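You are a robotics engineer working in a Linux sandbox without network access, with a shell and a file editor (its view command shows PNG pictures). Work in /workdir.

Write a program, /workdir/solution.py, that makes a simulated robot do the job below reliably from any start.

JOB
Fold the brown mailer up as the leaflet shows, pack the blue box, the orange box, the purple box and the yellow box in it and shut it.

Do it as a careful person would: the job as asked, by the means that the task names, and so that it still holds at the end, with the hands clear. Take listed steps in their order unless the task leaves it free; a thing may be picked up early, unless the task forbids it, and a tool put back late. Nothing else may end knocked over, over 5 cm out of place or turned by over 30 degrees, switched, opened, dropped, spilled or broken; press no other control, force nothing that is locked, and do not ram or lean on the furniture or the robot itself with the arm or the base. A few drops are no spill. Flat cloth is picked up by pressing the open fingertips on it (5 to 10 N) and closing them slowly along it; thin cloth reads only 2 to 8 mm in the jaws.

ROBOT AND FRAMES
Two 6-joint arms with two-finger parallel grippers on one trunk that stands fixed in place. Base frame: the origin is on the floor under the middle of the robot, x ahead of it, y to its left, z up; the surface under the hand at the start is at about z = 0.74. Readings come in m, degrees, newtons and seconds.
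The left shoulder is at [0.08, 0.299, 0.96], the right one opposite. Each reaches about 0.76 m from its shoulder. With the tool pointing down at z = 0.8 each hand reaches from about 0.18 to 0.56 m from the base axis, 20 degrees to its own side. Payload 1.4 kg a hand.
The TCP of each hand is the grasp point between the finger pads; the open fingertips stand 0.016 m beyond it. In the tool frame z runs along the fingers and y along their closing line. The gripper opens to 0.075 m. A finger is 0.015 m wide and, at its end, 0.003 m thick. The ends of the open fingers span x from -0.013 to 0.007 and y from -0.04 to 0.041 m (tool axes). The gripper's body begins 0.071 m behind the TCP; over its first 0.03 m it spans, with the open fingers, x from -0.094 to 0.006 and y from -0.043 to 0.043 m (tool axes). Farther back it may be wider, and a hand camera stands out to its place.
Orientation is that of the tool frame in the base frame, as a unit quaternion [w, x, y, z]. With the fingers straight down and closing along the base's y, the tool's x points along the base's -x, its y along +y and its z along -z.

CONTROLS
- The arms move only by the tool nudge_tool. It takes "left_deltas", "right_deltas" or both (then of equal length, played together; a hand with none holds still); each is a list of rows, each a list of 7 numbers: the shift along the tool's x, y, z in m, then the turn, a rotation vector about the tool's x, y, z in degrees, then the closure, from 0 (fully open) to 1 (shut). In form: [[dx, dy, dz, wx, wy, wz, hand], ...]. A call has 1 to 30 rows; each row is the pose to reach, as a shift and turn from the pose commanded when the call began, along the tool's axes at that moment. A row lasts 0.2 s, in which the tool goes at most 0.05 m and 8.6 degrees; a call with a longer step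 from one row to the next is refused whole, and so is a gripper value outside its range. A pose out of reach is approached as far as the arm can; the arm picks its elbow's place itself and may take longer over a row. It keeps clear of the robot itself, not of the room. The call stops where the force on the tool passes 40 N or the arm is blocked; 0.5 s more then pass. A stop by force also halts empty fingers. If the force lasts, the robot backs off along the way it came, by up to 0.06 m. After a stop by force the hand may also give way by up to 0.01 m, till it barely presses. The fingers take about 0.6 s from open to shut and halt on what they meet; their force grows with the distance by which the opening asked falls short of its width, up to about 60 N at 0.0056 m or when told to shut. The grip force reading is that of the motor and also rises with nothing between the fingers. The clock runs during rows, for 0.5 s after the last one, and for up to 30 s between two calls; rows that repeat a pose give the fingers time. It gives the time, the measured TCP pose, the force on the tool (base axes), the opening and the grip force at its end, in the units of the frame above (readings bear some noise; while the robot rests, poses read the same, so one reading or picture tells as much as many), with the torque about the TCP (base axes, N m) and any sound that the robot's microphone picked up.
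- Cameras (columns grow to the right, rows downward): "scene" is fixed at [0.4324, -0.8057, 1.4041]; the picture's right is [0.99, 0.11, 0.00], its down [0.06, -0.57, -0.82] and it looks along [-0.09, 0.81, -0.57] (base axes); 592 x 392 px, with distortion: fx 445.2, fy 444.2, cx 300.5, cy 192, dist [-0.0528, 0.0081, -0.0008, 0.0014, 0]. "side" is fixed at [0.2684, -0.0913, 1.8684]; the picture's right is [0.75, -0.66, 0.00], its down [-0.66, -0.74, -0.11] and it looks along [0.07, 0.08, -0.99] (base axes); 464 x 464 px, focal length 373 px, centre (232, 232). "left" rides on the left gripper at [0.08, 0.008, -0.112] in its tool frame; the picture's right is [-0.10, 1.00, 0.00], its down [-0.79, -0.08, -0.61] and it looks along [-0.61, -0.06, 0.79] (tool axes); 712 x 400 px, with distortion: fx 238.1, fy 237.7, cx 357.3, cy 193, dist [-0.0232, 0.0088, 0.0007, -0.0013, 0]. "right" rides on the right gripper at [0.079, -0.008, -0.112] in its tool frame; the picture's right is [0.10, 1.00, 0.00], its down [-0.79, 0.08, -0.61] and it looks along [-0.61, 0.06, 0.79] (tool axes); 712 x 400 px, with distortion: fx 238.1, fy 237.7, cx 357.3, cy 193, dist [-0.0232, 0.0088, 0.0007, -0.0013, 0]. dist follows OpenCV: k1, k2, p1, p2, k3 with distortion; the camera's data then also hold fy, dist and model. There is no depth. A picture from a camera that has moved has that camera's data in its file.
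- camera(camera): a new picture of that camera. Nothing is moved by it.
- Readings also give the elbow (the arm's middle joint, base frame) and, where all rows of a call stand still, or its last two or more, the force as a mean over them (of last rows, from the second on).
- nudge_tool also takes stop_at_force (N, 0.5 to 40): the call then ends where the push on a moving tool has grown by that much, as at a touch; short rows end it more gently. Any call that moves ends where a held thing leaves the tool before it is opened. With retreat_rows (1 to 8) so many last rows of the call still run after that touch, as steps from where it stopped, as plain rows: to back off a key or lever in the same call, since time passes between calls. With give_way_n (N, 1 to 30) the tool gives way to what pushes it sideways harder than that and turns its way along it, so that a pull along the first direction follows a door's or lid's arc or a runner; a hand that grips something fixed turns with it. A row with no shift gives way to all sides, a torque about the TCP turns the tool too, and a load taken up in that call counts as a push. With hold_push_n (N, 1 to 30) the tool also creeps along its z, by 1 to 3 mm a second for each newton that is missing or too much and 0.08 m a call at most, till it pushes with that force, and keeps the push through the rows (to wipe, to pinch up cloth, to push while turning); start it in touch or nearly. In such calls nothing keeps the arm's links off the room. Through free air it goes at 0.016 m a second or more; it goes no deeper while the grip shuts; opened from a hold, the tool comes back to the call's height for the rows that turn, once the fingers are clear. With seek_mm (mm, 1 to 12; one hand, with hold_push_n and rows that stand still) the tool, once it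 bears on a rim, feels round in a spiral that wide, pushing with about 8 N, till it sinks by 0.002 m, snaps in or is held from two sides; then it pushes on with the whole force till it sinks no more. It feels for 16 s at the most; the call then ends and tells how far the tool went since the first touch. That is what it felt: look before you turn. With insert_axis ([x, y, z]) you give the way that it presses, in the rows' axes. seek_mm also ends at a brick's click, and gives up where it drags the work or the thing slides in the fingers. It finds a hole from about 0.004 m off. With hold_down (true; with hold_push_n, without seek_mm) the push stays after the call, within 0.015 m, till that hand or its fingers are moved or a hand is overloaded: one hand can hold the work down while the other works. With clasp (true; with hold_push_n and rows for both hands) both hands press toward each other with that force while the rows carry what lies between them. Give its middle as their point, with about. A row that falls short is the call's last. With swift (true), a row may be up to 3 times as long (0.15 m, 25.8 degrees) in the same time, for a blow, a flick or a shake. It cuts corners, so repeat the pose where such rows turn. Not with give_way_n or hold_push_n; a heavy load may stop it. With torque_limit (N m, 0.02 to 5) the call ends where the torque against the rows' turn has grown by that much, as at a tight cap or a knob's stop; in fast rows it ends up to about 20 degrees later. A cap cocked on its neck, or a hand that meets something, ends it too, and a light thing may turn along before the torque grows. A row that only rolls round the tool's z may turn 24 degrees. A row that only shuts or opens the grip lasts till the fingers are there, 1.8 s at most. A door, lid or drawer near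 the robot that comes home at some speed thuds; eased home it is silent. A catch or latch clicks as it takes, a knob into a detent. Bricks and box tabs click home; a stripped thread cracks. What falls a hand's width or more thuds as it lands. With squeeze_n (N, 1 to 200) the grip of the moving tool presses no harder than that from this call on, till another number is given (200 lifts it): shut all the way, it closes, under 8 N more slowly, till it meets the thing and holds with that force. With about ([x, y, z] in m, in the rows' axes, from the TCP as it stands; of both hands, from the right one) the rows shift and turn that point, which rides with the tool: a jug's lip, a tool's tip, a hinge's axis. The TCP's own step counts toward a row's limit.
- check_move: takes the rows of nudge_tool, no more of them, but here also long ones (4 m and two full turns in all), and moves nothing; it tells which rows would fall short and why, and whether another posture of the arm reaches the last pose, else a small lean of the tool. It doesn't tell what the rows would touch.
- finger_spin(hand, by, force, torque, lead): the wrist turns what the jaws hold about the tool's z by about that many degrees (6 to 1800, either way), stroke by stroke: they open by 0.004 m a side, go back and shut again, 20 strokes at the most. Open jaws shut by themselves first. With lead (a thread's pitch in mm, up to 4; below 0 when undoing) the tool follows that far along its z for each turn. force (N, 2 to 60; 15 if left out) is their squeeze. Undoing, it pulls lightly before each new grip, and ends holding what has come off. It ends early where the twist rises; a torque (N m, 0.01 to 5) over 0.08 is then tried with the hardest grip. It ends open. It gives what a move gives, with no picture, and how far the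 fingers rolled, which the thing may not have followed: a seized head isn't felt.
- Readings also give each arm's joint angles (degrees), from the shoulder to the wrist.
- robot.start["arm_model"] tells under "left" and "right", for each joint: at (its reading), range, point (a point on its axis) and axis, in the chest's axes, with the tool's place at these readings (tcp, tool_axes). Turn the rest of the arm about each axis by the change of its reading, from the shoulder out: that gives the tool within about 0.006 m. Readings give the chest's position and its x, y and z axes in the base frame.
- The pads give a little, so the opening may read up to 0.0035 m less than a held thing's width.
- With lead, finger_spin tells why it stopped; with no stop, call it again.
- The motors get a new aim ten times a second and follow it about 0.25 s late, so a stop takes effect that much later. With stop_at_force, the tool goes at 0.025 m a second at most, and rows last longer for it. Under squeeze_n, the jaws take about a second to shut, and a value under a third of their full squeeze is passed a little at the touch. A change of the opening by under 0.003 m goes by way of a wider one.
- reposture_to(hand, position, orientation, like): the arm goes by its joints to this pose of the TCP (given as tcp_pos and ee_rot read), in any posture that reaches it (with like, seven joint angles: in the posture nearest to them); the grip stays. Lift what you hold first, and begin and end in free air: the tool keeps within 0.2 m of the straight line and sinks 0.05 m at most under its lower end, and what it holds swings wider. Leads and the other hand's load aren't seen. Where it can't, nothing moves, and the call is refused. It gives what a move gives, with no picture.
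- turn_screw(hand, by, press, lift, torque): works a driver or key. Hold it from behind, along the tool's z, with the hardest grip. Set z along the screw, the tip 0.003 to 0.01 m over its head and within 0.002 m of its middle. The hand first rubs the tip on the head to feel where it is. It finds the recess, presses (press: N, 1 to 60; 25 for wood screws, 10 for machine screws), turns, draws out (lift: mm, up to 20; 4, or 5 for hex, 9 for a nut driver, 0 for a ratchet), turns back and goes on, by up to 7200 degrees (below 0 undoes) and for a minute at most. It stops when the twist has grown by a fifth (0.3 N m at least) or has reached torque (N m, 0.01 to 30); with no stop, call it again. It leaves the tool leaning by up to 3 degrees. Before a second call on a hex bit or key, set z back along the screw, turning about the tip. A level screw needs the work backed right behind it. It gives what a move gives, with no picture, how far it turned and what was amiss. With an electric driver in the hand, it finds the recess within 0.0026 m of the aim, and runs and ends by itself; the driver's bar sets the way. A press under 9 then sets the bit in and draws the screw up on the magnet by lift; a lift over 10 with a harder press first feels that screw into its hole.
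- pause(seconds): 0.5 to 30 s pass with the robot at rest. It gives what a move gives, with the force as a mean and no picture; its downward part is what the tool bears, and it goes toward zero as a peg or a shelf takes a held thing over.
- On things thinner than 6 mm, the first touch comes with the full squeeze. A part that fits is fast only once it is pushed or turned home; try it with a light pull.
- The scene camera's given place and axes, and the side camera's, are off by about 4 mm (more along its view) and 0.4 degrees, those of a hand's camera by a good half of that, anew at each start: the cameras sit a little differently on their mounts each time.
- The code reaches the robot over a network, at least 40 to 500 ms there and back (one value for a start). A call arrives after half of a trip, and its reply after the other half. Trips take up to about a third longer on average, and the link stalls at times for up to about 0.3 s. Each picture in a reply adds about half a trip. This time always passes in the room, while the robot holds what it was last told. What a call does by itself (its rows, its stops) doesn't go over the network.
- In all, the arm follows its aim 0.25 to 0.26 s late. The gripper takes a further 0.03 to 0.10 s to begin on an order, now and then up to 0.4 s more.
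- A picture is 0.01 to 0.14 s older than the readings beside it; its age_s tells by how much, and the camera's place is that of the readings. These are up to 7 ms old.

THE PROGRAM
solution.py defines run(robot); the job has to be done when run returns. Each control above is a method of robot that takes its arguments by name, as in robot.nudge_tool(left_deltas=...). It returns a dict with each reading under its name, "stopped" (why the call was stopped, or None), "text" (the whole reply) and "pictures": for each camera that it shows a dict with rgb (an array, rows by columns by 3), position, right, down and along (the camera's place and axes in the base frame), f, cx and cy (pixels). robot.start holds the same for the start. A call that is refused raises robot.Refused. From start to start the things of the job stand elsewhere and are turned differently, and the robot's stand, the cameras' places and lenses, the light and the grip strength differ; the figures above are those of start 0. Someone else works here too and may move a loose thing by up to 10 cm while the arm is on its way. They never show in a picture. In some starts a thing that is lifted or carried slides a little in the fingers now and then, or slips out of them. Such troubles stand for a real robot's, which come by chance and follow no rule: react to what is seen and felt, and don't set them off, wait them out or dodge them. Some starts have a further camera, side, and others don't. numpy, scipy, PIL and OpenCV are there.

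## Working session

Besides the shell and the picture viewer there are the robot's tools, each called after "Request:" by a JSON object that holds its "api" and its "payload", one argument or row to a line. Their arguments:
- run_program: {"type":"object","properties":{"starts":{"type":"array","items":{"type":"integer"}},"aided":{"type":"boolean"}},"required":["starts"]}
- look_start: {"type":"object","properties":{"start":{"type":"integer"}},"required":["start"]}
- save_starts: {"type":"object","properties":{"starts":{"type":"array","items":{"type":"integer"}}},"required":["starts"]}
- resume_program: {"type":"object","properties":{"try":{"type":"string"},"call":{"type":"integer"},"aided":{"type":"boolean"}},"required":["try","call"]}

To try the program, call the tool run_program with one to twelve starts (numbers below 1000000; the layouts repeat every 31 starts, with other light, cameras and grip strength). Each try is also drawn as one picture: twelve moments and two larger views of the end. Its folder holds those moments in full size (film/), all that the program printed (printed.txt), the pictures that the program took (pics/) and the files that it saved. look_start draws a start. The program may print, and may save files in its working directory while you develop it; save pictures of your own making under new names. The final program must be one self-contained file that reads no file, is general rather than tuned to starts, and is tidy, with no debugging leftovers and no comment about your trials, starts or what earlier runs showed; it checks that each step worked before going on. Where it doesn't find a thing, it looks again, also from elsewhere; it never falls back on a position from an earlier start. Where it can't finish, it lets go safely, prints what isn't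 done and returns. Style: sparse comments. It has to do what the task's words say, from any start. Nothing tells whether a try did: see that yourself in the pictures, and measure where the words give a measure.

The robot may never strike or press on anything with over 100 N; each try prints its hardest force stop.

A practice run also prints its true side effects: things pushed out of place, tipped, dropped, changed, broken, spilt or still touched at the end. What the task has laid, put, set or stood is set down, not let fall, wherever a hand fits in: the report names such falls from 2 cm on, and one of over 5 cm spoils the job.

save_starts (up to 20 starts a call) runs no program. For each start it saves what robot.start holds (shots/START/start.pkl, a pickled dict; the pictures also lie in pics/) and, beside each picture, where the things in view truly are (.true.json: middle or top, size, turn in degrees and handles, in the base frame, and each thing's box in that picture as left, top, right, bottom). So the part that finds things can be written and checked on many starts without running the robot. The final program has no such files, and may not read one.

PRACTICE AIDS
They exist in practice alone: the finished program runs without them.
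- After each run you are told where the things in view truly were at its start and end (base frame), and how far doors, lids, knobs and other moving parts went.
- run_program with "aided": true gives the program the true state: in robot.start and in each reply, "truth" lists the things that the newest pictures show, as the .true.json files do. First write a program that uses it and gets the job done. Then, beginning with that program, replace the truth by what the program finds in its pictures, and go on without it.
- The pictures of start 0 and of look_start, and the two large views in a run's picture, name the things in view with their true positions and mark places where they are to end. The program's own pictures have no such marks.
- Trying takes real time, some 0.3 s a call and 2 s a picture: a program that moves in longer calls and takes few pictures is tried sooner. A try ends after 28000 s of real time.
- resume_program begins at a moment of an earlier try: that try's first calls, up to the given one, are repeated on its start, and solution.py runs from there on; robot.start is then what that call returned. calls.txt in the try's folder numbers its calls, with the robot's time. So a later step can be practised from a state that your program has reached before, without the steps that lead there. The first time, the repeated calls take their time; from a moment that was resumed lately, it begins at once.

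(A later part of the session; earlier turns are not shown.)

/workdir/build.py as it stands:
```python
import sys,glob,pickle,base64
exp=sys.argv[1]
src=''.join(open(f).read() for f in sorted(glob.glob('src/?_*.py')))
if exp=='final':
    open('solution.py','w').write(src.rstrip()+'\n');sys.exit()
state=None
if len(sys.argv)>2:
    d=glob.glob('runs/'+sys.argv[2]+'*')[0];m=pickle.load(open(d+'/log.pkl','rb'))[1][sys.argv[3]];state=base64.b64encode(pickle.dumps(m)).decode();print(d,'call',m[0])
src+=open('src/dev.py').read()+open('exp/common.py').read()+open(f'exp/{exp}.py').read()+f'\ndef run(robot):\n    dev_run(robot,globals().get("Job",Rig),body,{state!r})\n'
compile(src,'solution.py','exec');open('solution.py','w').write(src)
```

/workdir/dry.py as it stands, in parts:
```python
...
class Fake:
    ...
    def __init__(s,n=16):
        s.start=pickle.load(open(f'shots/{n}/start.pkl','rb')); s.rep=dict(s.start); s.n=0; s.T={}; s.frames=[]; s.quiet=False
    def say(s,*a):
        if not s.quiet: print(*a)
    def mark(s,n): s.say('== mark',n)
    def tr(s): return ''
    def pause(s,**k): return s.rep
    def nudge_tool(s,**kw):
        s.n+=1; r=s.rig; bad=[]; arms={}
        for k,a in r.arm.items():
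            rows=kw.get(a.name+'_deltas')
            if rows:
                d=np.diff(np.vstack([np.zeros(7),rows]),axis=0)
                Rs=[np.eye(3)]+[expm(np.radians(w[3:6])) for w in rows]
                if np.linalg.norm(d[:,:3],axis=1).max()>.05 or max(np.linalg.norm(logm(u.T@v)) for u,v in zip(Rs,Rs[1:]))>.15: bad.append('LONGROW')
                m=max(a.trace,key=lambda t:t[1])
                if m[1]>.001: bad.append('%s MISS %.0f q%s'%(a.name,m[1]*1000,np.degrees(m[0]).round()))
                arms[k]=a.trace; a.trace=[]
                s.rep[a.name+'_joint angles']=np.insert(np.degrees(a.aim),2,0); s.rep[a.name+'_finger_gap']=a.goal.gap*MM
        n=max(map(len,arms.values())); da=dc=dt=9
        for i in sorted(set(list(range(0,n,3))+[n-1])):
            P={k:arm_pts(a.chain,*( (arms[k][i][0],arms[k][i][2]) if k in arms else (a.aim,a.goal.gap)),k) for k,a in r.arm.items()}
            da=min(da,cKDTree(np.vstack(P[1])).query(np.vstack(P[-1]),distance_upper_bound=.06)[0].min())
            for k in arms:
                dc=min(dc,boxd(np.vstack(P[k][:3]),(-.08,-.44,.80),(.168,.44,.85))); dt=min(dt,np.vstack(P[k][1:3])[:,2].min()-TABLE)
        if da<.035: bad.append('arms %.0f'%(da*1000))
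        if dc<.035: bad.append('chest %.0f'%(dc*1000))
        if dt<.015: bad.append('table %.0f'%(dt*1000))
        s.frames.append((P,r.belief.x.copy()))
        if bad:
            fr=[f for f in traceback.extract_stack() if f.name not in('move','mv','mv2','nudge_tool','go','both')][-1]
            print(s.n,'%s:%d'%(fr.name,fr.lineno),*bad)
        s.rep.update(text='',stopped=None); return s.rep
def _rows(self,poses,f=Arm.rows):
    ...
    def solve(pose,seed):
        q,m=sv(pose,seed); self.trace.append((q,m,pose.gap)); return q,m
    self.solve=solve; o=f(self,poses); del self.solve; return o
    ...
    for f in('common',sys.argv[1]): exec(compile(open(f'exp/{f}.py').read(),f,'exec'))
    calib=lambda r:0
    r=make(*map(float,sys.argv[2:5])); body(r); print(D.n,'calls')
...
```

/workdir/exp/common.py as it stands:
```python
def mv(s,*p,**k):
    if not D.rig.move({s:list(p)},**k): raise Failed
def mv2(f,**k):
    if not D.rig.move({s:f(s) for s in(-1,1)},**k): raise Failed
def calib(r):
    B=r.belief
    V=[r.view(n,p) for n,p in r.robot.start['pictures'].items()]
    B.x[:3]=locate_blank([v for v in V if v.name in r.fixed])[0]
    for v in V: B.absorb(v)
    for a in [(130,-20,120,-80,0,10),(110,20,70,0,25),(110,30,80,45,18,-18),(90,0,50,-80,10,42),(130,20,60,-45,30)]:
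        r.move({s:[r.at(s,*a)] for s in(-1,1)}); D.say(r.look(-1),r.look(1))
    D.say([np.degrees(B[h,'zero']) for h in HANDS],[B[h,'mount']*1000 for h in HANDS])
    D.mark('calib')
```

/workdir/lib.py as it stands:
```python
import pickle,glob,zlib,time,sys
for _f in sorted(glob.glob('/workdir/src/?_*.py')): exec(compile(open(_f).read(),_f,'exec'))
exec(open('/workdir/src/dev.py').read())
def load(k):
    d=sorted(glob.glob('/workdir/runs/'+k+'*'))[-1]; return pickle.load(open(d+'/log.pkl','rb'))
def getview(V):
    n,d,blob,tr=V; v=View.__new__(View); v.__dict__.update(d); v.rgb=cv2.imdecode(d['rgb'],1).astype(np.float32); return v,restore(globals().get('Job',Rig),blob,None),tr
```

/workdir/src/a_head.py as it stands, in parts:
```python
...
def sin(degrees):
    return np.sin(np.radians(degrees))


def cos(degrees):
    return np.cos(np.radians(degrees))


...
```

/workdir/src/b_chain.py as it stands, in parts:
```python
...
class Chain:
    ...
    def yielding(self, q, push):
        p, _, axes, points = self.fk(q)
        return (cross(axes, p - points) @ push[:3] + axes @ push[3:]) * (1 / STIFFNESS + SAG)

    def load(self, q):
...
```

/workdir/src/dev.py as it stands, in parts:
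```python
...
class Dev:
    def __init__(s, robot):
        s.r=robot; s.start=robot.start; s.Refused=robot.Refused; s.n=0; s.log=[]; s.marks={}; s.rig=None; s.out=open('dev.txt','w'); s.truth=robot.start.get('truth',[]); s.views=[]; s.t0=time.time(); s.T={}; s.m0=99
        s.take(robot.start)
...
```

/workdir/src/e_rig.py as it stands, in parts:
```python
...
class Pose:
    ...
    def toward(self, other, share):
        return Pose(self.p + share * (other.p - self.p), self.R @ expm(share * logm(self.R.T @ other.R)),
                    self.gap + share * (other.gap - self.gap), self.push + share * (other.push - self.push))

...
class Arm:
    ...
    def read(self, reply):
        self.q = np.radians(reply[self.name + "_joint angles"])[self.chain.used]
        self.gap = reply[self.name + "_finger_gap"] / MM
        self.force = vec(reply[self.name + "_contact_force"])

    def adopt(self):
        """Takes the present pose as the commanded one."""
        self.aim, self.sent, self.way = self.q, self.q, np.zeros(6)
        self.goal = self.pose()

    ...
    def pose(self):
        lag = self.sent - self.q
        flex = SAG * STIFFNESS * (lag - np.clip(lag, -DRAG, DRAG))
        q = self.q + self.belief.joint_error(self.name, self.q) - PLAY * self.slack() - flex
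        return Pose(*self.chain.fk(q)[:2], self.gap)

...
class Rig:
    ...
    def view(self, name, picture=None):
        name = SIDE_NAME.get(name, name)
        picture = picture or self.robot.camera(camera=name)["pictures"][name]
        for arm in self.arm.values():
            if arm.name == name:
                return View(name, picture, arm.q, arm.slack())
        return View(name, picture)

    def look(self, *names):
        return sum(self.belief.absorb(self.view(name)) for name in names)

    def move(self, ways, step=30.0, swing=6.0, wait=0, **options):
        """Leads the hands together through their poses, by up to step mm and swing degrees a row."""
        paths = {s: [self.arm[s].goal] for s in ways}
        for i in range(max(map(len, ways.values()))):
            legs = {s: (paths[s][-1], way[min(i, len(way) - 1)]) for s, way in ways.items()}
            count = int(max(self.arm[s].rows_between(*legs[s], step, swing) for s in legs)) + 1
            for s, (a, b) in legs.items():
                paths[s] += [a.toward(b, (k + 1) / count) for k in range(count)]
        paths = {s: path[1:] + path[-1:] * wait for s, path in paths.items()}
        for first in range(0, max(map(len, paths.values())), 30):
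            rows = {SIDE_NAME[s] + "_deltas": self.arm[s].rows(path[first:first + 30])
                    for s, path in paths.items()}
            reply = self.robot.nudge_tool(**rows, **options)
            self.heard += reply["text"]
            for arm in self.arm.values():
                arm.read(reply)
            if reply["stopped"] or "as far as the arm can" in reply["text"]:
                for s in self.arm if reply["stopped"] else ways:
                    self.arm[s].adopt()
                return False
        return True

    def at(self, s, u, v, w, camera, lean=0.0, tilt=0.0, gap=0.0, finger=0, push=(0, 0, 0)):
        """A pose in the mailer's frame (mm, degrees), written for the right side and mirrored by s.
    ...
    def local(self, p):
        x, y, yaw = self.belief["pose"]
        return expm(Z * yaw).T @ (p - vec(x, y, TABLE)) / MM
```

```bash
cd /workdir && cat > exp/e11.py <<'E'
def body(r):
    B=r.belief
    h=lambda w,N=0,u=20: r.at(1,u,15,w,0,35,0,70,push=(0,0,-N))
    mv(1,h(30),h(10)); mv(1,h(3),h(6,22),step=3)
    f=lambda a,R=55,dw=0,H=0,F=0,g=40: r.at(-1,55,-56.5-R*cos(a),2+R*sin(a)+dw,0,25,np.interp(a,[10,50,120,160],[-18,-30,-30,-15]),g,-1,push=(0,H,F))
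    mv(-1,f(0,65,25)); r.look(-1); r.view('scene'); D.mark('pre')
    mv(-1,f(0,63,6),f(0,63,-1),f(0,63,0,0,-4),f(0,55,0,9,-4),f(0,55,0,11,0),step=4)
    mv(-1,f(14,55,0,12,3),f(25,55,0,12,1),step=5)
    for a,N in ((40,10),(55,7)): mv(-1,f(a,55,0,N,0),step=8)
    mv(-1,f(70,48,0,5,1),f(90,44,0,5,0),step=8); D.mark('up')
    if D.T and D.T['brown mailer front wall']['now']<30: return
    for k in range(2): r.robot.pause(seconds=15); D.say(D.tr())
    mv(-1,f(70,44),f(50,45),f(30,55),f(20,70),step=8,wait=5)
    mv(1,h(6),h(30),r.at(1,150,120,130,-60,20),step=15)
    p=lambda v,w,N=0: r.at(-1,25,v,w,0,15,-10,push=(0,0,-N))
    mv(-1,f(35,90),p(-110,80),p(-75,70),p(-80,40))
    for v,w,N in ((-90,25,0),(-97,12,1),(-100,4,5)): mv(-1,p(v,w,N),step=6)
    r.view('scene'); D.mark('seesaw')
E
python3 dry.py e11 .387 -.039 -90;python3 build.py e11 013 placed
```

```text
== mark pre
8 body:10 arms 34
== mark up


11 body:16 chest 34
== mark seesaw
14 calls
runs/013_start16 call 28
```

Request:
{"api": "resume_program", "payload": {
  "try": "013_start16",
  "call": 28,
  "aided": true
}}

```text
start 16: the program ran to its end; ended at 57 s after 7 calls; force stops 1, the hardest at 40 N; side effects: sm box is still touched; sm box front is still touched; picture: runs/018_start16/film.png
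truly, at the start (base frame, m): brown mailer middle [0.4, -0.049, 0.741], turned -89.0 degrees; blue box middle [0.457, 0.328, 0.757], turned 102.0 degrees; brown mailer inside top [0.404, -0.049, 0.743], turned -89.0 degrees; orange box middle [0.673, 0.11, 0.754], turned -122.0 degrees; purple box middle [0.667, -0.241, 0.754], turned -167.0 degrees; yellow box middle [0.552, -0.227, 0.751], turned 33.0 degrees; brown mailer right front ear middle [0.32, -0.175, 0.741], turned to -0.0 degrees (shut 90.0, open 0.0); brown mailer right outer wall middle [0.402, -0.18, 0.741], turned to 0.0 degrees (shut 90.0, open 0.0); brown mailer right wall top middle [0.403, -0.211, 0.741], turned to 0.0 degrees (shut 90.0, open 0.0); brown mailer front wall middle [0.316, -0.05, 0.741], turned to -0.0 degrees (shut 90.0, open 0.0); brown mailer right inner wall middle [0.403, -0.241, 0.741], turned to 0.0 degrees (shut 90.0, open 0.0); brown mailer right back ear middle [0.485, -0.172, 0.741], turned to 0.0 degrees (shut 90.0, open 0.0); brown mailer back wall middle [0.484, -0.047, 0.741], turned to -0.0 degrees (shut 90.0, open 0.0); brown mailer left front ear middle [0.315, 0.074, 0.741], turned to -0.0 degrees (shut 90.0, open 0.0); brown mailer left outer wall middle [0.398, 0.082, 0.741], turned to -0.0 degrees (shut 90.0, open 0.0); brown mailer right lid wing middle [0.57, -0.158, 0.741], turned to 0.0 degrees (shut 90.0, open 0.0)
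truly, at the end (base frame, m): brown mailer middle [0.387, -0.037, 0.741], turned -90.0 degrees; blue box middle [0.457, 0.328, 0.757], turned 102.0 degrees; brown mailer inside top [0.391, -0.037, 0.743], turned -90.0 degrees; orange box middle [0.673, 0.11, 0.754], turned -122.0 degrees; purple box middle [0.667, -0.241, 0.754], turned -167.0 degrees; yellow box middle [0.552, -0.227, 0.751], turned 33.0 degrees; brown mailer left front ear middle [0.305, 0.089, 0.742], turned to 0.1 degrees (shut 90.0, open 0.0); brown mailer front wall middle [0.303, -0.036, 0.742], turned to 0.4 degrees (shut 90.0, open 0.0); brown mailer back wall middle [0.471, -0.037, 0.742], turned to 0.0 degrees (shut 90.0, open 0.0); brown mailer right outer wall middle [0.386, -0.168, 0.742], turned to 0.3 degrees (shut 90.0, open 0.0); brown mailer right back ear middle [0.469, -0.162, 0.742], turned to 0.4 degrees (shut 90.0, open 0.0); brown mailer left outer wall middle [0.387, 0.094, 0.742], turned to 0.3 degrees (shut 90.0, open 0.0); brown mailer right wall top middle [0.386, -0.199, 0.742], turned to -0.0 degrees (shut 90.0, open 0.0); brown mailer right front ear middle [0.303, -0.161, 0.742], turned to 0.4 degrees (shut 90.0, open 0.0); brown mailer left wall top middle [0.388, 0.125, 0.742], turned to -0.0 degrees (shut 90.0, open 0.0); brown mailer lid middle [0.553, -0.038, 0.742], turned to -0.0 degrees (shut 90.0, open 0.0)
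truly, parts that move: brown mailer right front ear turns from 90 (shut) to 0 (open) degrees: -0 at the start, -0 to 0.4 on the way, 0.4 at the end; brown mailer right outer wall turns from 90 (shut) to 0 (open) degrees: 0 at the start, 0 to 0.3 on the way, 0.3 at the end; brown mailer right wall top turns from 90 (shut) to 0 (open) degrees: 0 at the start, 0 to 0 on the way, -0 at the end; brown mailer front wall turns from 90 (shut) to 0 (open) degrees: -0 at the start, -0 to 0.6 on the way, 0.4 at the end; brown mailer right inner wall turns from 90 (shut) to 0 (open) degrees: 0 at the start, 0 to 0 on the way, 0 at the end; brown mailer right back ear turns from 90 (shut) to 0 (open) degrees: 0 at the start, 0 to 0.4 on the way, 0.4 at the end; brown mailer back wall turns from 90 (shut) to 0 (open) degrees: -0 at the start, -0 to -0 on the way, 0 at the end; brown mailer left front ear turns from 90 (shut) to 0 (open) degrees: -0 at the start, -0 to 0.1 on the way, 0.1 at the end
```

```bash
cd /workdir && ./lg 0
```

```text
29 R(21 16 9.7)e(1 1 0)F(0 -1 1)g70 M(-3 -4 2 y0) F1 lo1
30 R(20 13 4.8)e(0 -2 -1)F(-2 2 18)g70 F1 lo1
31 L(-56 -123 26.9)e(-1 -2 0)F(0 0 3)g40 F1 lo1
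   pic#0 left F1 lo1
   pic#1 scene F1 lo1
== mark pre 33 real 11
34 L(-65 -110 -2.9)e(-10 2 -5)F(-2 -12 -1)g41 lo1
35 L(-67 -116 -2.1)e(-12 -9 -27)F(-2 -1 2)g40 M(-2 0 1 y-1)  stops so far: 1, the hardest at 40 N stopped in row 3 (right hand): the force on the tool passed its limit at 40 N (the readings 
EXC Failed() [('body', 668), ('mv', 649)]
== mark end 35 real 19
```

```bash
cd /workdir && python3 - <<'E'
from dry import *
L,M,V=load('018')
for l in L[-2:]: print([x for x in l[3]['text'].split('\n') if not x.startswith(('chest','left_e','right_e'))])
print(np.array(L[-1][2]['left_deltas'])*[1e3,1e3,1e3,1,1,1,1])
print(load('015')[0][-1][3]['text'][-300:])
im=cv2.imread(glob.glob('runs/018*/film.png')[0])[600:]; cv2.imwrite('v/a.png',im)
E
```

```text
['time_s: 55.5', 'left_tcp_pos: [0.2971, 0.0332, 0.7577]', 'left_contact_force: [-12.2, 1.8, -0.6]', 'left_wrist_torque: [-0.05, 0.08, -0.04]', 'left_finger_gap: 0.0408', 'left_finger_force: 4.8', 'left_joint angles: [54.0, 26.0, 0.0, 135.7, -10.3, 91.9, -41.4]', 'right_tcp_pos: [0.3942, -0.0655, 0.7534]', 'right_contact_force: [2.2, 1.4, 17.6]', 'right_wrist_torque: [0.17, 0.17, -0.11]', 'right_finger_gap: 0.0697', 'right_finger_force: 0.1', 'right_joint angles: [28.7, 38.1, 0.0, 110.9, 14.8, 61.6, -60.3]', "left joints allow a turn about the tool's z of: [70.0, -170.0]"]
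['time_s: 56.8', 'left_tcp_pos: [0.2926, 0.0342, 0.761]', 'left_contact_force: [-1.2, 1.7, 1.9]', 'left_wrist_torque: [0.0, 0.09, -0.01]', 'left_finger_gap: 0.04', 'left_finger_force: 0.0', 'left_joint angles: [54.1, 24.9, 0.0, 135.7, -8.3, 91.2, -41.3]', 'right_tcp_pos: [0.4009, -0.0613, 0.7579]', 'right_contact_force: [2.2, 1.5, 1.3]', 'right_wrist_torque: [0.05, 0.01, 0.04]', 'right_finger_gap: 0.0697', 'right_finger_force: 0.0', 'right_joint angles: [28.6, 37.8, 0.0, 110.5, 13.8, 61.2, -60.0]', "left joints allow a turn about the tool's z of: [70.0, -80.0]", 'stops so far: 1, the hardest at 40 N', 'stopped in row 3 (right hand): the force on the tool passed its limit at 40 N (the readings are from after the stop); the commanded pose is now the measured one']
[[ -7.2  10.5  -6.7  -1.9  -0.8  -0.1   0.5]
 [ -9.8  15.7  -9.9  -3.1  -0.8  -0.    0.5]
 [-13.5  19.9 -12.8  -3.9  -1.2   0.1   0.5]
 [-17.3  24.3 -15.8  -4.7  -1.6   0.1   0.5]
 [-21.2  28.8 -18.8  -5.6  -2.    0.2   0.5]
 [-17.2  24.  -21.2  -5.6  -1.5   0.6   0.5]
 [-17.1  24.3 -23.3  -6.1  -1.3   0.9   0.5]
 [-15.8  23.5 -25.4  -6.3  -0.9   1.2   0.5]
 [-14.6  22.6 -27.5  -6.6  -0.5   1.5   0.5]]
ition: [-0.0002, 0.0001, 0.9599]
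chest axes: [[1.0, 0.0, 0.0001], [0.0, 1.0, 0.0], [-0.0001, 0.0, 1.0]]
stops so far: 1, the hardest at 40 N
stopped in row 8 (left hand): the force on the tool passed its limit at 40 N (the readings are from after the stop); the commanded pose is now the measured one
```

View /workdir/v/a.png

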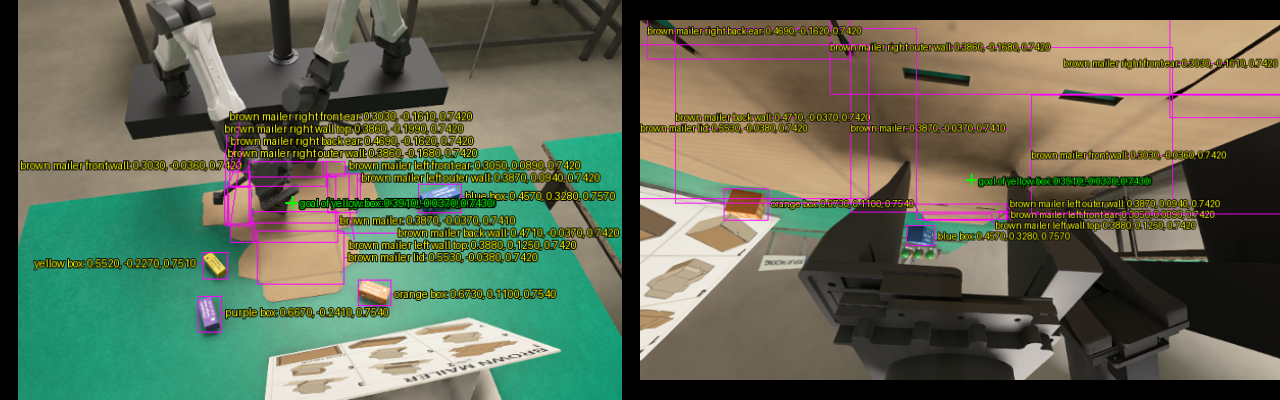

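```bash
cd /workdir && cat > exp/e12.py <<'E'
def body(r):
    f=lambda a,R=55,dw=0,H=0,F=0,g=40: r.at(-1,55,-56.5-R*cos(a),2+R*sin(a)+dw,0,25,np.interp(a,[10,50,120,160],[-18,-30,-30,-15]),g,-1,push=(0,H,F))
    mv(-1,f(0,63,6),f(0,63,-1),f(0,63,0,0,-4),f(0,55,0,9,-4),f(0,55,0,11,0),step=4)
    a,b,c=f(0,55,0,11,0),f(14,55,0,12,3),f(25,55,0,12,1)
    for p in [a.toward(b,k/5) for k in range(1,6)]+[b.toward(c,.5),c,f(40,55,0,10),f(55,55,0,7),f(70,48,0,5,1),f(90,44,0,5,0)]:
        if not r.move({-1:[p],1:[r.arm[1].goal]},step=5): return
    D.mark('up')
    for k in range(2): r.robot.pause(seconds=15); D.say(D.tr())
    mv(-1,f(70,44),f(50,45),f(30,55),f(20,70),step=8,wait=5)
E
python3 build.py e12 018 pre
```

```text
runs/018_start16 call 33
```

Request:
{"api": "resume_program", "payload": {
  "try": "018_start16",
  "call": 33,
  "aided": true
}}

```text
start 16: the program ran to its end; ended at 56 s after 1 calls; force stops 1, the hardest at 40 N; side effects: sm box is still touched; picture: runs/019_start16/film.png
truly, at the start (base frame, m): brown mailer middle [0.4, -0.049, 0.741], turned -89.0 degrees; blue box middle [0.457, 0.328, 0.757], turned 102.0 degrees; brown mailer inside top [0.404, -0.049, 0.743], turned -89.0 degrees; orange box middle [0.673, 0.11, 0.754], turned -122.0 degrees; purple box middle [0.667, -0.241, 0.754], turned -167.0 degrees; yellow box middle [0.552, -0.227, 0.751], turned 33.0 degrees; brown mailer right front ear middle [0.32, -0.175, 0.741], turned to -0.0 degrees (shut 90.0, open 0.0); brown mailer right outer wall middle [0.402, -0.18, 0.741], turned to 0.0 degrees (shut 90.0, open 0.0); brown mailer right wall top middle [0.403, -0.211, 0.741], turned to 0.0 degrees (shut 90.0, open 0.0); brown mailer front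 wall middle [0.316, -0.05, 0.741], turned to -0.0 degrees (shut 90.0, open 0.0); brown mailer right inner wall middle [0.403, -0.241, 0.741], turned to 0.0 degrees (shut 90.0, open 0.0); brown mailer right back ear middle [0.485, -0.172, 0.741], turned to 0.0 degrees (shut 90.0, open 0.0); brown mailer back wall middle [0.484, -0.047, 0.741], turned to -0.0 degrees (shut 90.0, open 0.0); brown mailer left front ear middle [0.315, 0.074, 0.741], turned to -0.0 degrees (shut 90.0, open 0.0); brown mailer left outer wall middle [0.398, 0.082, 0.741], turned to -0.0 degrees (shut 90.0, open 0.0); brown mailer right lid wing middle [0.57, -0.158, 0.741], turned to 0.0 degrees (shut 90.0, open 0.0)
truly, at the end (base frame, m): brown mailer middle [0.385, -0.036, 0.741], turned -90.0 degrees; blue box middle [0.457, 0.328, 0.757], turned 102.0 degrees; brown mailer inside top [0.389, -0.036, 0.743], turned -90.0 degrees; orange box middle [0.673, 0.11, 0.754], turned -122.0 degrees; purple box middle [0.667, -0.241, 0.754], turned -167.0 degrees; yellow box middle [0.552, -0.227, 0.751], turned 33.0 degrees; brown mailer left front ear middle [0.301, 0.088, 0.742], turned to 0.1 degrees (shut 90.0, open 0.0); brown mailer front wall middle [0.301, -0.037, 0.742], turned to 0.5 degrees (shut 90.0, open 0.0); brown mailer back wall middle [0.469, -0.036, 0.742], turned to 0.1 degrees (shut 90.0, open 0.0); brown mailer right outer wall middle [0.386, -0.167, 0.742], turned to 0.3 degrees (shut 90.0, open 0.0); brown mailer left outer wall middle [0.384, 0.095, 0.742], turned to 0.3 degrees (shut 90.0, open 0.0); brown mailer right back ear middle [0.468, -0.16, 0.742], turned to 0.3 degrees (shut 90.0, open 0.0); brown mailer right wall top middle [0.386, -0.198, 0.742], turned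 to -0.0 degrees (shut 90.0, open 0.0); brown mailer left wall top middle [0.384, 0.126, 0.742], turned to -0.0 degrees (shut 90.0, open 0.0); brown mailer right front ear middle [0.303, -0.161, 0.742], turned to 0.5 degrees (shut 90.0, open 0.0); brown mailer lid middle [0.551, -0.035, 0.742], turned to -0.0 degrees (shut 90.0, open 0.0)
truly, parts that move: brown mailer right front ear turns from 90 (shut) to 0 (open) degrees: -0 at the start, -0 to 0.5 on the way, 0.5 at the end; brown mailer right outer wall turns from 90 (shut) to 0 (open) degrees: 0 at the start, 0 to 0.3 on the way, 0.3 at the end; brown mailer right wall top turns from 90 (shut) to 0 (open) degrees: 0 at the start, 0 to 0 on the way, -0 at the end; brown mailer front wall turns from 90 (shut) to 0 (open) degrees: -0 at the start, -0 to 0.6 on the way, 0.5 at the end; brown mailer right inner wall turns from 90 (shut) to 0 (open) degrees: 0 at the start, 0 to 0 on the way, 0 at the end; brown mailer right back ear turns from 90 (shut) to 0 (open) degrees: 0 at the start, 0 to 0.3 on the way, 0.3 at the end; brown mailer back wall turns from 90 (shut) to 0 (open) degrees: -0 at the start, -0 to 0.1 on the way, 0.1 at the end; brown mailer left front ear turns from 90 (shut) to 0 (open) degrees: -0 at the start, -0 to 0.1 on the way, 0.1 at the end
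```

```bash
cd /workdir && ./lg 0
```

```text
34 L(-68 -115 -5.3)e(-13 -4 -7)F(1 -1 0)g40 M(-3 -2 1 y-1)  stops so far: 1, the hardest at 40 N stopped in row 21 (right hand): the force on the tool passed its limit at 40 N (the readings 
EXC Failed() [('body', 663), ('mv', 649)]
== mark end 34 real 8
```

```bash
cd /workdir && cat > exp/e12.py <<'E'
def body(r):
    h=lambda s,w,N=0,u=70,v=0,H=0: r.at(s,u,v,w,0,35,0,70,push=(0,H,-N))
    def down(s,N,**k): r.move({s:[h(s,25,**k),h(s,10,**k)]}); return r.move({s:[h(s,3,**k),h(s,6,N,**k)]},step=3)
    mv(-1,r.at(-1,150,-100,60,0,25)); mv(1,h(1,25,u=20)); down(1,22)
    for N in (28,33,38,42):
        if not r.move({1:[h(1,6,N)]}): break
    D.say('both'); down(1,22); down(-1,15)
    for N in (22,28,33):
        if not r.move({-1:[h(-1,6,N)]}): break
    D.say('shear'); down(1,22); down(-1,22)
    for H in (4,8,12,16):
        if not r.move({-1:[h(-1,6,22,H=H)],1:[r.arm[1].goal]}): break
    D.say('hit'); r.move({1:[h(1,30)],-1:[h(-1,30)]})
    for d in (10,20,30):
        r.move({-1:[r.at(-1,200,100,d,0,20)]},step=30); r.move({-1:[r.at(-1,200,100,-10,0,20)]},step=d+1)
E
python3 build.py e12 018 pre
```

```text
runs/018_start16 call 33
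```

Request:
{"api": "resume_program", "payload": {
  "try": "018_start16",
  "call": 33,
  "aided": true
}}

```text
start 16: the program ran to its end; ended at 113 s after 30 calls; force stops 1, the hardest at 40 N; side effects: none; picture: runs/020_start16/film.png
truly, at the start (base frame, m): brown mailer middle [0.4, -0.049, 0.741], turned -89.0 degrees; blue box middle [0.457, 0.328, 0.757], turned 102.0 degrees; brown mailer inside top [0.404, -0.049, 0.743], turned -89.0 degrees; orange box middle [0.673, 0.11, 0.754], turned -122.0 degrees; purple box middle [0.667, -0.241, 0.754], turned -167.0 degrees; yellow box middle [0.552, -0.227, 0.751], turned 33.0 degrees; brown mailer right front ear middle [0.32, -0.175, 0.741], turned to -0.0 degrees (shut 90.0, open 0.0); brown mailer right outer wall middle [0.402, -0.18, 0.741], turned to 0.0 degrees (shut 90.0, open 0.0); brown mailer right wall top middle [0.403, -0.211, 0.741], turned to 0.0 degrees (shut 90.0, open 0.0); brown mailer front wall middle [0.316, -0.05, 0.741], turned to -0.0 degrees (shut 90.0, open 0.0); brown mailer right inner wall middle [0.403, -0.241, 0.741], turned to 0.0 degrees (shut 90.0, open 0.0); brown mailer right back ear middle [0.485, -0.172, 0.741], turned to 0.0 degrees (shut 90.0, open 0.0); brown mailer back wall middle [0.484, -0.047, 0.741], turned to -0.0 degrees (shut 90.0, open 0.0); brown mailer left front ear middle [0.315, 0.074, 0.741], turned to -0.0 degrees (shut 90.0, open 0.0); brown mailer left outer wall middle [0.398, 0.082, 0.741], turned to -0.0 degrees (shut 90.0, open 0.0); brown mailer right lid wing middle [0.57, -0.158, 0.741], turned to 0.0 degrees (shut 90.0, open 0.0)
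truly, at the end (base frame, m): brown mailer middle [0.38, -0.038, 0.742], turned -90.0 degrees; blue box middle [0.457, 0.328, 0.757], turned 102.0 degrees; brown mailer inside top [0.384, -0.038, 0.743], turned -90.0 degrees; orange box middle [0.673, 0.11, 0.754], turned -122.0 degrees; purple box middle [0.667, -0.241, 0.754], turned -167.0 degrees; yellow box middle [0.552, -0.227, 0.751], turned 33.0 degrees; brown mailer right outer wall middle [0.381, -0.169, 0.742], turned to 0.0 degrees (shut 90.0, open 0.0); brown mailer left back ear middle [0.463, 0.087, 0.742], turned to 0.1 degrees (shut 90.0, open 0.0); brown mailer right wall top middle [0.381, -0.2, 0.742], turned to -0.0 degrees (shut 90.0, open 0.0); brown mailer right back ear middle [0.464, -0.162, 0.742], turned to 0.3 degrees (shut 90.0, open 0.0); brown mailer right front ear middle [0.298, -0.163, 0.742], turned to 0.2 degrees (shut 90.0, open 0.0); brown mailer left inner wall middle [0.38, 0.155, 0.742], turned to -0.0 degrees (shut 90.0, open 0.0); brown mailer left wall top middle [0.38, 0.124, 0.742], turned to -0.0 degrees (shut 90.0, open 0.0); brown mailer left lid wing middle [0.547, 0.075, 0.742], turned to 0.0 degrees (shut 90.0, open 0.0); brown mailer back wall middle [0.465, -0.037, 0.742], turned to 0.0 degrees (shut 90.0, open 0.0); brown mailer right inner wall middle [0.381, -0.23, 0.742], turned to -0.0 degrees (shut 90.0, open 0.0)
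truly, parts that move: brown mailer right front ear turns from 90 (shut) to 0 (open) degrees: -0 at the start, -0 to 0.3 on the way, 0.2 at the end; brown mailer right outer wall turns from 90 (shut) to 0 (open) degrees: 0 at the start, 0 to 0 on the way, 0 at the end; brown mailer right wall top turns from 90 (shut) to 0 (open) degrees: 0 at the start, 0 to 0 on the way, -0 at the end; brown mailer front wall turns from 90 (shut) to 0 (open) degrees: -0 at the start, -0 to 0.6 on the way, 0.5 at the end; brown mailer right inner wall turns from 90 (shut) to 0 (open) degrees: 0 at the start, 0 to 0 on the way, -0 at the end; brown mailer right back ear turns from 90 (shut) to 0 (open) degrees: 0 at the start, 0 to 0.3 on the way, 0.3 at the end; brown mailer back wall turns from 90 (shut) to 0 (open) degrees: -0 at the start, -0 to -0 on the way, 0 at the end; brown mailer left front ear turns from 90 (shut) to 0 (open) degrees: -0 at the start, -0 to 0.1 on the way, 0.1 at the end
```

```bash
cd /workdir && ./lg 0
```

```text
34 L(-152 -100 59.2)e(-2 0 -1)F(2 0 -2)g0 M(-3 -4 1 y0) F1 lo1
35 R(25 -6 19.0)e(5 -6 -6)F(1 0 -2)g70 M(-2 -6 1 y0) F1
36 R(70 1 12.2)e(0 1 2)F(-2 0 2)g70 F1
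37 R(70 -2 5.2)e(0 -2 -1)F(-2 0 18)g70 F1
38 R(70 -4 3.6)e(0 -4 -2)F(-1 0 24)g70 F1
39 R(70 -5 2.1)e(0 -5 -4)F(-3 2 30)g70 F1
40 R(69 -5 2.6)e(-1 -5 -3)F(-2 1 33)g70 F1
41 R(69 -4 3.1)e(-1 -4 -3)F(-4 1 36)g70 F1
both
42 R(70 2 12.2)e(0 2 2)F(-2 0 2)g70 F1
43 R(71 -2 4.7)e(1 -2 -1)F(-2 1 20)g70 F1
44 L(-73 -6 6.5)e(-3 -6 -3)F(0 -3 1)g70 
45 L(-73 -5 7.7)e(-3 -5 2)F(-1 -2 15)g70 
46 L(-73 -7 7.8)e(-3 -7 2)F(-1 -2 22)g70 
47 L(-75 -8 4.4)e(-5 -8 -2)F(0 -3 28)g70 
48 L(-74 -8 5.7)e(-4 -8 0)F(0 -4 33)g70 
shear
49 R(69 3 12.6)e(-1 3 3)F(1 1 3)g70 
50 R(71 -2 4.3)e(1 -2 -2)F(-2 2 18)g69 
51 L(-69 1 12.5)e(1 1 3)F(0 0 2)g70 
52 L(-71 -3 7.6)e(-1 -3 2)F(0 -1 20)g70 
53 L(-71 0 8.4)e(-1 0 2)F(0 -5 22)g70 R(72 -2 4.3)e(2 -2 -2)F(-3 2 17)g69 
54 L(-71 0 7.5)e(-1 0 2)F(-1 -9 22)g70 R(72 -2 4.3)e(2 -2 -2)F(-3 2 17)g69 
55 L(-72 -1 6.8)e(-2 -1 1)F(1 -13 21)g70 R(72 -2 4.3)e(2 -2 -2)F(-2 2 18)g69 
56 L(-72 0 7.5)e(-2 0 2)F(0 -14 19)g70 R(72 -2 4.3)e(2 -2 -2)F(-2 1 18)g69 
hit
57 L(-74 4 30.4)e(-4 4 0)F(-1 -2 -1)g70 R(73 1 28.4)e(3 1 -2)F(0 -1 -1)g70 
58 L(-199 98 11.6)e(1 -2 2)F(-2 -6 2)g0 
59 L(-200 101 1.3)e(0 1 11)F(0 1 7)g0 
60 L(-203 96 17.5)e(-3 -4 -3)F(1 -1 -3)g0 
61 L(-200 103 0.9)e(0 3 11)F(0 -2 7)g0 
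62 L(-203 97 25.8)e(-3 -3 -4)F(-1 -2 -2)g0 
63 L(-200 104 2.4)e(0 4 12)F(0 0 1)g0  stops so far: 1, the hardest at 40 N stopped in row 2 (left hand): the force on the tool passed its limit at 40 N (the readings are from after the stop
== mark end 63 real 81
```

```bash
cd /workdir && cat >> exp/common.py <<'E'
def now(n): return D.T['brown mailer '+n]['now'] if D.T else 0
def mute(): D.keep=D.out; D.out=open('full.txt','a')
def loud(*a): print(*a,file=getattr(D,'keep',None),flush=True)
E
sed -i 's/s.T={}; s.m0=99/s.T={}; s.m0=99; s.keep=s.out/' src/dev.py; sed -i 's/s.quiet=False/s.quiet=False; s.out=s.keep=None/' dry.py
cat > exp/e13.py <<'E'
def body(r):
    calib(r)
    h=lambda w,N=0,u=15: r.at(1,u,25,w,0,30,0,60,push=(0,0,-N))
    def hold(): r.move({1:[h(30),h(10)]}); r.move({1:[h(3),h(6,20)]},step=3)
    f=lambda a,R=55,dw=0,H=0,F=0: r.at(-1,40,-56.5-R*cos(a),1+R*sin(a)+dw,0,l,-t,60,-1,push=(0,H,F))
    l=t=15; mv(-1,f(0,65,25)); r.look(-1); hold(); r.view('scene'); D.mark('pre'); mute()
    for H in (6,9,12):
      for l in (5,20):
        for t in (10,20,35):
            ok=r.move({-1:[f(0,63,12),f(0,63,5),f(0,63,-1),f(0,63,0,0,-4),f(0,55,0,H,-4),f(0,55,0,H,0)]},step=5)
            o=[]
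            for k in range(3):
                if ok: o.append('%.1f/%.1f'%(now('front wall'),r.local(r.arm[-1].pose().p)[2]-30*sin(t)))
                if ok and k<2: ok=r.move({-1:[f(9,55,0,H,3.2-.15*H)]},step=5,wait=8*k)
            loud(H,l,t,ok,*o)
            r.move({-1:[f(2,55,0,H*ok),f(2,58)]},step=5)
            if not ok: hold()
E
python3 dry.py e13 .471 .03 -90;python3 build.py e13
```

```text
== mark pre
4 body:10 arms 19
5 body:14 arms 18
6 body:14 arms 18
6 5 10 True 0.0/0.2 0.0/7.8 0.0/7.8
7 body:16 arms 18
8 body:10 arms 27
9 body:14 arms 33
10 body:14 arms 33
6 5 20 True 0.0/-0.1 0.0/7.5 0.0/7.5
11 body:16 arms 34
6 5 35 True 0.0/-0.2 0.0/7.3 0.0/7.3
16 body:10 arms 24
17 body:14 arms 25
18 body:14 arms 25
6 20 10 True 0.0/0.0 0.0/7.6 0.0/7.6
19 body:16 arms 25
20 body:10 arms 33
6 20 20 True 0.0/-0.3 0.0/7.2 0.0/7.2
6 20 35 True 0.0/-0.5 0.0/6.9 0.0/6.9
28 body:10 arms 19
29 body:14 arms 18
30 body:14 arms 18
9 5 10 True 0.0/-0.2 0.0/7.4 0.0/7.4
31 body:16 arms 18
32 body:10 arms 27
33 body:14 arms 33
34 body:14 arms 33
9 5 20 True 0.0/-0.6 0.0/6.9 0.0/6.9
35 body:16 arms 34
9 5 35 True 0.0/-0.8 0.0/6.6 0.0/6.6
40 body:10 arms 24
41 body:14 arms 25
42 body:14 arms 25
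9 20 10 True 0.0/-0.6 0.0/6.9 0.0/6.9
43 body:16 arms 25
44 body:10 arms 33
9 20 20 True 0.0/-1.0 0.0/6.4 0.0/6.4
9 20 35 True 0.0/-1.3 0.0/6.0 0.0/6.0
52 body:10 arms 19
53 body:14 arms 18
54 body:14 arms 18
12 5 10 True 0.0/-0.7 0.0/6.9 0.0/6.9
55 body:16 arms 18
56 body:10 arms 27
57 body:14 arms 33
58 body:14 arms 33
12 5 20 True 0.0/-1.3 0.0/6.3 0.0/6.3
59 body:16 arms 34
12 5 35 True 0.0/-1.6 0.0/6.0 0.0/6.0
64 body:10 arms 24
65 body:14 arms 25
66 body:14 arms 25
12 20 10 True 0.0/-1.3 0.0/6.3 0.0/6.3
67 body:16 arms 25
68 body:10 arms 33
12 20 20 True 0.0/-1.9 0.0/5.6 0.0/5.6
12 20 35 True 0.0/-2.2 0.0/5.2 0.0/5.2
75 calls
```

Request:
{"api": "run_program", "payload": {
  "starts": [23],
  "aided": true
}}

```text
start 23: the program ran to its end; ended at 240 s after 92 calls; force stops 0; side effects: sm box is still touched; picture: runs/021_start23/film.png
truly, at the start (base frame, m): brown mailer middle [0.471, 0.045, 0.741], turned -92.0 degrees; blue box middle [0.462, 0.346, 0.757], turned -92.0 degrees; brown mailer inside top [0.475, 0.044, 0.743], turned -92.0 degrees; orange box middle [0.62, 0.262, 0.754], turned 72.0 degrees; purple box middle [0.554, -0.219, 0.754], turned -12.0 degrees; yellow box middle [0.661, -0.149, 0.751], turned -161.0 degrees; brown mailer left inner wall middle [0.477, 0.237, 0.741], turned to 0.0 degrees (shut 90.0, open 0.0); brown mailer right inner wall middle [0.465, -0.148, 0.741], turned to 0.0 degrees (shut 90.0, open 0.0); brown mailer left front ear middle [0.392, 0.172, 0.741], turned to -0.0 degrees (shut 90.0, open 0.0); brown mailer left wall top middle [0.476, 0.206, 0.741], turned to 0.0 degrees (shut 90.0, open 0.0); brown mailer right wall top middle [0.466, -0.117, 0.741], turned to 0.0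 degrees (shut 90.0, open 0.0); brown mailer right front ear middle [0.384, -0.078, 0.741], turned to -0.0 degrees (shut 90.0, open 0.0); brown mailer left outer wall middle [0.475, 0.175, 0.741], turned to -0.0 degrees (shut 90.0, open 0.0)
truly, at the end (base frame, m): brown mailer middle [0.507, 0.035, 0.741], turned -92.0 degrees; blue box middle [0.462, 0.346, 0.757], turned -92.0 degrees; brown mailer inside top [0.511, 0.035, 0.743], turned -92.0 degrees; orange box middle [0.62, 0.262, 0.754], turned 72.0 degrees; purple box middle [0.554, -0.219, 0.754], turned -12.0 degrees; yellow box middle [0.661, -0.149, 0.751], turned -161.0 degrees; brown mailer front wall middle [0.423, 0.038, 0.742], turned to 0.0 degrees (shut 90.0, open 0.0); brown mailer left front ear middle [0.428, 0.162, 0.742], turned to 0.1 degrees (shut 90.0, open 0.0); brown mailer back wall middle [0.591, 0.032, 0.741], turned to -0.0 degrees (shut 90.0, open 0.0); brown mailer right outer wall middle [0.502, -0.096, 0.742], turned to 0.0 degrees (shut 90.0, open 0.0); brown mailer right front ear middle [0.42, -0.087, 0.742], turned to 0.0 degrees (shut 90.0, open 0.0); brown mailer right back ear middle [0.585, -0.093, 0.742], turned to 0.1 degrees (shut 90.0, open 0.0); brown mailer right wall top middle [0.501, -0.127, 0.742], turned to -0.0 degrees (shut 90.0, open 0.0); brown mailer left outer wall middle [0.511, 0.166, 0.742], turned to 0.0 degrees (shut 90.0, open 0.0); brown mailer right inner wall middle [0.5, -0.157, 0.742], turned to -0.0 degrees (shut 90.0, open 0.0); brown mailer lid middle [0.673, 0.029, 0.742], turned to 0.0 degrees (shut 90.0, open 0.0)
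truly, parts that move: brown mailer left inner wall turns from 90 (shut) to 0 (open) degrees: 0 at the start, 0 to 0 on the way, -0 at the end; brown mailer right inner wall turns from 90 (shut) to 0 (open) degrees: 0 at the start, 0 to 0 on the way, -0 at the end; brown mailer left front ear turns from 90 (shut) to 0 (open) degrees: -0 at the start, -0 to 0.2 on the way, 0.1 at the end; brown mailer left wall top turns from 90 (shut) to 0 (open) degrees: 0 at the start, 0 to 0 on the way, -0 at the end; brown mailer right wall top turns from 90 (shut) to 0 (open) degrees: 0 at the start, 0 to 0 on the way, -0 at the end; brown mailer right front ear turns from 90 (shut) to 0 (open) degrees: -0 at the start, -0 to -0 on the way, 0 at the end; brown mailer left outer wall turns from 90 (shut) to 0 (open) degrees: -0 at the start, -0 to 0.1 on the way, 0 at the end; brown mailer right outer wall turns from 90 (shut) to 0 (open) degrees: -0 at the start, -0 to 0.7 on the way, 0 at the end
```

```bash
cd /workdir && ./lg 0 | sed -n '/calib/,$p'
```

```text
== mark calib 15 real 27
16 L(-41 -121 24.4)e(-1 0 -2)F(1 2 0)g60 
   pic#14 left 
18 R(16 20 5.9)e(1 -5 -4)F(4 -6 1)g60 
19 R(17 22 8.6)e(2 -3 3)F(1 -3 20)g60 
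   pic#15 scene 
== mark pre 20 real 37
6 5 10 False
6 5 20 False
6 5 35 True 0.1/6.7 0.1/6.2 0.1/6.1
6 20 10 False
6 20 20 True 0.0/18.8 0.0/25.8 0.0/25.8
6 20 35 True 0.0/10.7 0.0/37.7 0.0/37.8
9 5 10 False
9 5 20 False
9 5 35 True 0.0/26.4 0.0/45.4 0.0/45.4
9 20 10 True 0.0/9.2 0.0/18.3 0.0/18.3
9 20 20 True 0.0/27.3 0.0/35.6 0.0/35.4
9 20 35 True 0.0/46.3 0.0/63.6 0.0/63.7
12 5 10 False
12 5 20 False
12 5 35 True 0.0/42.8 0.0/51.4 0.0/51.4
12 20 10 True 0.0/19.3 0.0/25.2 0.0/25.2
12 20 20 True 0.0/33.2 0.0/79.2 0.0/79.6
12 20 35 True 0.0/59.1 0.0/81.7 0.0/81.7
```

```bash
cd /workdir && head -14 runs/021*/full.txt | cut -c1-330
```

```text
21 L(-42 -110 2.7)e(-2 1 2)F(0 -9 4)g61  left hand out of reach, approached as far as the arm can: row 19 (row 19: the arm would meet the other arm; short by 0.008 m and 1.0 degrees)
22 L(-43 -107 2.9)e(-3 8 0)F(-1 -3 3)g61 
23 R(15 28 12.9)e(0 3 3)F(0 3 2)g60 M(17 14 2 y-2) 
24 R(14 28 9.1)e(-1 3 3)F(1 1 19)g60 
25 L(-39 -95 2.8)e(1 17 2)F(-1 -12 10)g61  left hand out of reach, approached as far as the arm can: row 15 (row 15: the arm would meet the other arm; short by 0.006 m and 1.0 degrees)
26 L(-39 -92 3.9)e(1 22 1)F(2 -2 6)g60 
27 R(13 26 15.8)e(-2 1 6)F(3 -2 2)g60 M(19 18 1 y-2) 
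28 R(13 23 8.2)e(-2 -2 2)F(1 -1 19)g60 
29 L(-39 -87 4.2)e(1 25 3)F(-3 -17 10)g61 M(20 21 1 y-3) ro1
30 L(-41 -86 4.1)e(-1 25 -6)F(-1 -11 1)g61 ro1
31 L(-41 -86 3.9)e(-1 25 -6)F(0 -9 -2)g61 ro1
32 L(-34 -86 4.9)e(6 28 2)F(1 -3 7)g61 ro1
33 L(-37 -87 3.9)e(3 25 3)F(-5 -17 7)g60 ro1 left hand out of reach, approached as far as the arm can: row 18 (row 18: the arm would meet the other arm; short by 0.006 m and 1.0 degrees)
34 L(-39 -83 4.3)e(1 32 1)F(-4 -15 7)g60 ro1 left hand out of reach, approached as far as the arm can: row 1 (row 1: the arm would meet the other arm; short by 0.008 m and 1.0 degrees)
```

```bash
cd /workdir && python3 - <<'E'
s=open('src/e_rig.py').read()
s=s.replace("                for s in self.arm if reply[\"stopped\"] else ways:\n                    self.arm[s].adopt()","                for arm in self.arm.values():\n                    arm.adopt()")
open('src/e_rig.py','w').write(s)
s=open('dry.py').read()
s=s.replace("self.trace.append((q,m,pose.gap))","self.trace.append((q+self.chain.yielding(q,pose.push),m,pose.gap))").replace("(a.aim,a.goal.gap)","(a.sent,a.goal.gap)")
s=s.replace("                arms[k]=a.trace;","                lim=min(min((t[0]-a.chain.low).min(),(a.chain.high-t[0]).min()) for t in a.trace)\n                if lim<.06 and m[1]<=.001: bad.append('%s LIMIT'%a.name)\n                arms[k]=a.trace;")
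s=s.replace("            print(s.n,'%s:%d'%(fr.name,fr.lineno),*bad)","            s.warn=getattr(s,'warn',0)+1\n            if s.warn<15: print(s.n,'%s:%d'%(fr.name,fr.lineno),*bad)")
s=s.replace("    calib=lambda r:0","    calib=loud=lambda *a:0")
open('dry.py','w').write(s)
E
sed -i 's/u=15: r.at(1,u,25,w,0,30,0,60/u=35: r.at(1,u,22,w,0,38,0,65/; s/r.at(-1,40,/r.at(-1,45,/; s/,0,l,-t,60,-1/,0,l,-t,44,-1/; s/-30\*sin(t)/-22*sin(t)/; s/for l in (5,20)/for l in (10,25)/; s/for t in (10,20,35)/for t in (12,22,35)/' exp/e13.py; python3 dry.py e13 .471 .045 -92;python3 build.py e13 021 calib
```

```text
3 hold:4 table -17
== mark pre
75 calls
runs/021_start23 call 15
```

Request:
{"api": "resume_program", "payload": {
  "try": "021_start23",
  "call": 15,
  "aided": true
}}

```text
start 23: the program ran to its end; ended at 22 s after 0 calls; force stops 0; side effects: none; picture: runs/022_start23/film.png
truly, at the start (base frame, m): brown mailer middle [0.471, 0.045, 0.741], turned -92.0 degrees; blue box middle [0.462, 0.346, 0.757], turned -92.0 degrees; brown mailer inside top [0.475, 0.044, 0.743], turned -92.0 degrees; orange box middle [0.62, 0.262, 0.754], turned 72.0 degrees; purple box middle [0.554, -0.219, 0.754], turned -12.0 degrees; yellow box middle [0.661, -0.149, 0.751], turned -161.0 degrees; brown mailer left inner wall middle [0.477, 0.237, 0.741], turned to 0.0 degrees (shut 90.0, open 0.0); brown mailer right inner wall middle [0.465, -0.148, 0.741], turned to 0.0 degrees (shut 90.0, open 0.0); brown mailer left front ear middle [0.392, 0.172, 0.741], turned to -0.0 degrees (shut 90.0, open 0.0); brown mailer left wall top middle [0.476, 0.206, 0.741], turned to 0.0 degrees (shut 90.0, open 0.0); brown mailer right wall top middle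 [0.466, -0.117, 0.741], turned to 0.0 degrees (shut 90.0, open 0.0); brown mailer right front ear middle [0.384, -0.078, 0.741], turned to -0.0 degrees (shut 90.0, open 0.0); brown mailer left outer wall middle [0.475, 0.175, 0.741], turned to -0.0 degrees (shut 90.0, open 0.0)
truly, at the end (base frame, m): brown mailer middle [0.471, 0.045, 0.741], turned -92.0 degrees; blue box middle [0.462, 0.346, 0.757], turned -92.0 degrees; brown mailer inside top [0.475, 0.044, 0.743], turned -92.0 degrees; orange box middle [0.62, 0.262, 0.754], turned 72.0 degrees; purple box middle [0.554, -0.219, 0.754], turned -12.0 degrees; yellow box middle [0.661, -0.149, 0.751], turned -161.0 degrees; brown mailer left outer wall middle [0.475, 0.175, 0.741], turned to -0.0 degrees (shut 90.0, open 0.0); brown mailer right outer wall middle [0.467, -0.086, 0.741], turned to -0.0 degrees (shut 90.0, open 0.0); brown mailer left wall top middle [0.476, 0.206, 0.741], turned to 0.0 degrees (shut 90.0, open 0.0); brown mailer right wall top middle [0.466, -0.117, 0.741], turned to 0.0 degrees (shut 90.0, open 0.0); brown mailer left inner wall middle [0.477, 0.237, 0.741], turned to 0.0 degrees (shut 90.0, open 0.0); brown mailer right inner wall middle [0.465, -0.148, 0.741], turned to 0.0 degrees (shut 90.0, open 0.0); brown mailer right back ear middle [0.549, -0.083, 0.741], turned to 0.0 degrees (shut 90.0, open 0.0); brown mailer left back ear middle [0.557, 0.167, 0.741], turned to 0.0 degrees (shut 90.0, open 0.0); brown mailer left front ear middle [0.392, 0.172, 0.741], turned to -0.0 degrees (shut 90.0, open 0.0); brown mailer right front ear middle [0.384, -0.078, 0.741], turned to -0.0 degrees (shut 90.0, open 0.0)
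truly, parts that move: brown mailer left inner wall turns from 90 (shut) to 0 (open) degrees: 0 at the start, 0 to 0 on the way, 0 at the end; brown mailer right inner wall turns from 90 (shut) to 0 (open) degrees: 0 at the start, 0 to 0 on the way, 0 at the end; brown mailer left front ear turns from 90 (shut) to 0 (open) degrees: -0 at the start, -0 to -0 on the way, -0 at the end; brown mailer left wall top turns from 90 (shut) to 0 (open) degrees: 0 at the start, 0 to 0 on the way, 0 at the end; brown mailer right wall top turns from 90 (shut) to 0 (open) degrees: 0 at the start, 0 to 0 on the way, 0 at the end; brown mailer right front ear turns from 90 (shut) to 0 (open) degrees: -0 at the start, -0 to -0 on the way, -0 at the end; brown mailer left outer wall turns from 90 (shut) to 0 (open) degrees: -0 at the start, -0 to -0 on the way, -0 at the end; brown mailer right outer wall turns from 90 (shut) to 0 (open) degrees: -0 at the start, -0 to -0 on the way, -0 at the end
```

```bash
cd /workdir && ./lg 0;  head -9 runs/022*/full.txt | cut -c1-230
```

```text
   pic#0 right M(12 0 1 y-2) 
EXC ZeroDivisionError('float division by zero') [('body', 665), ('calib', 655), ('locate_blank', 428)]
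== mark end 15 real 0head: cannot open 'runs/022*/full.txt' for reading: No such file or directory
```

```bash
cd /workdir && sed -i 's/^def calib(r):/def calib(r):\n    if D.n: return/' exp/common.py; python3 build.py e13 021 calib
```

```text
runs/021_start23 call 15
```

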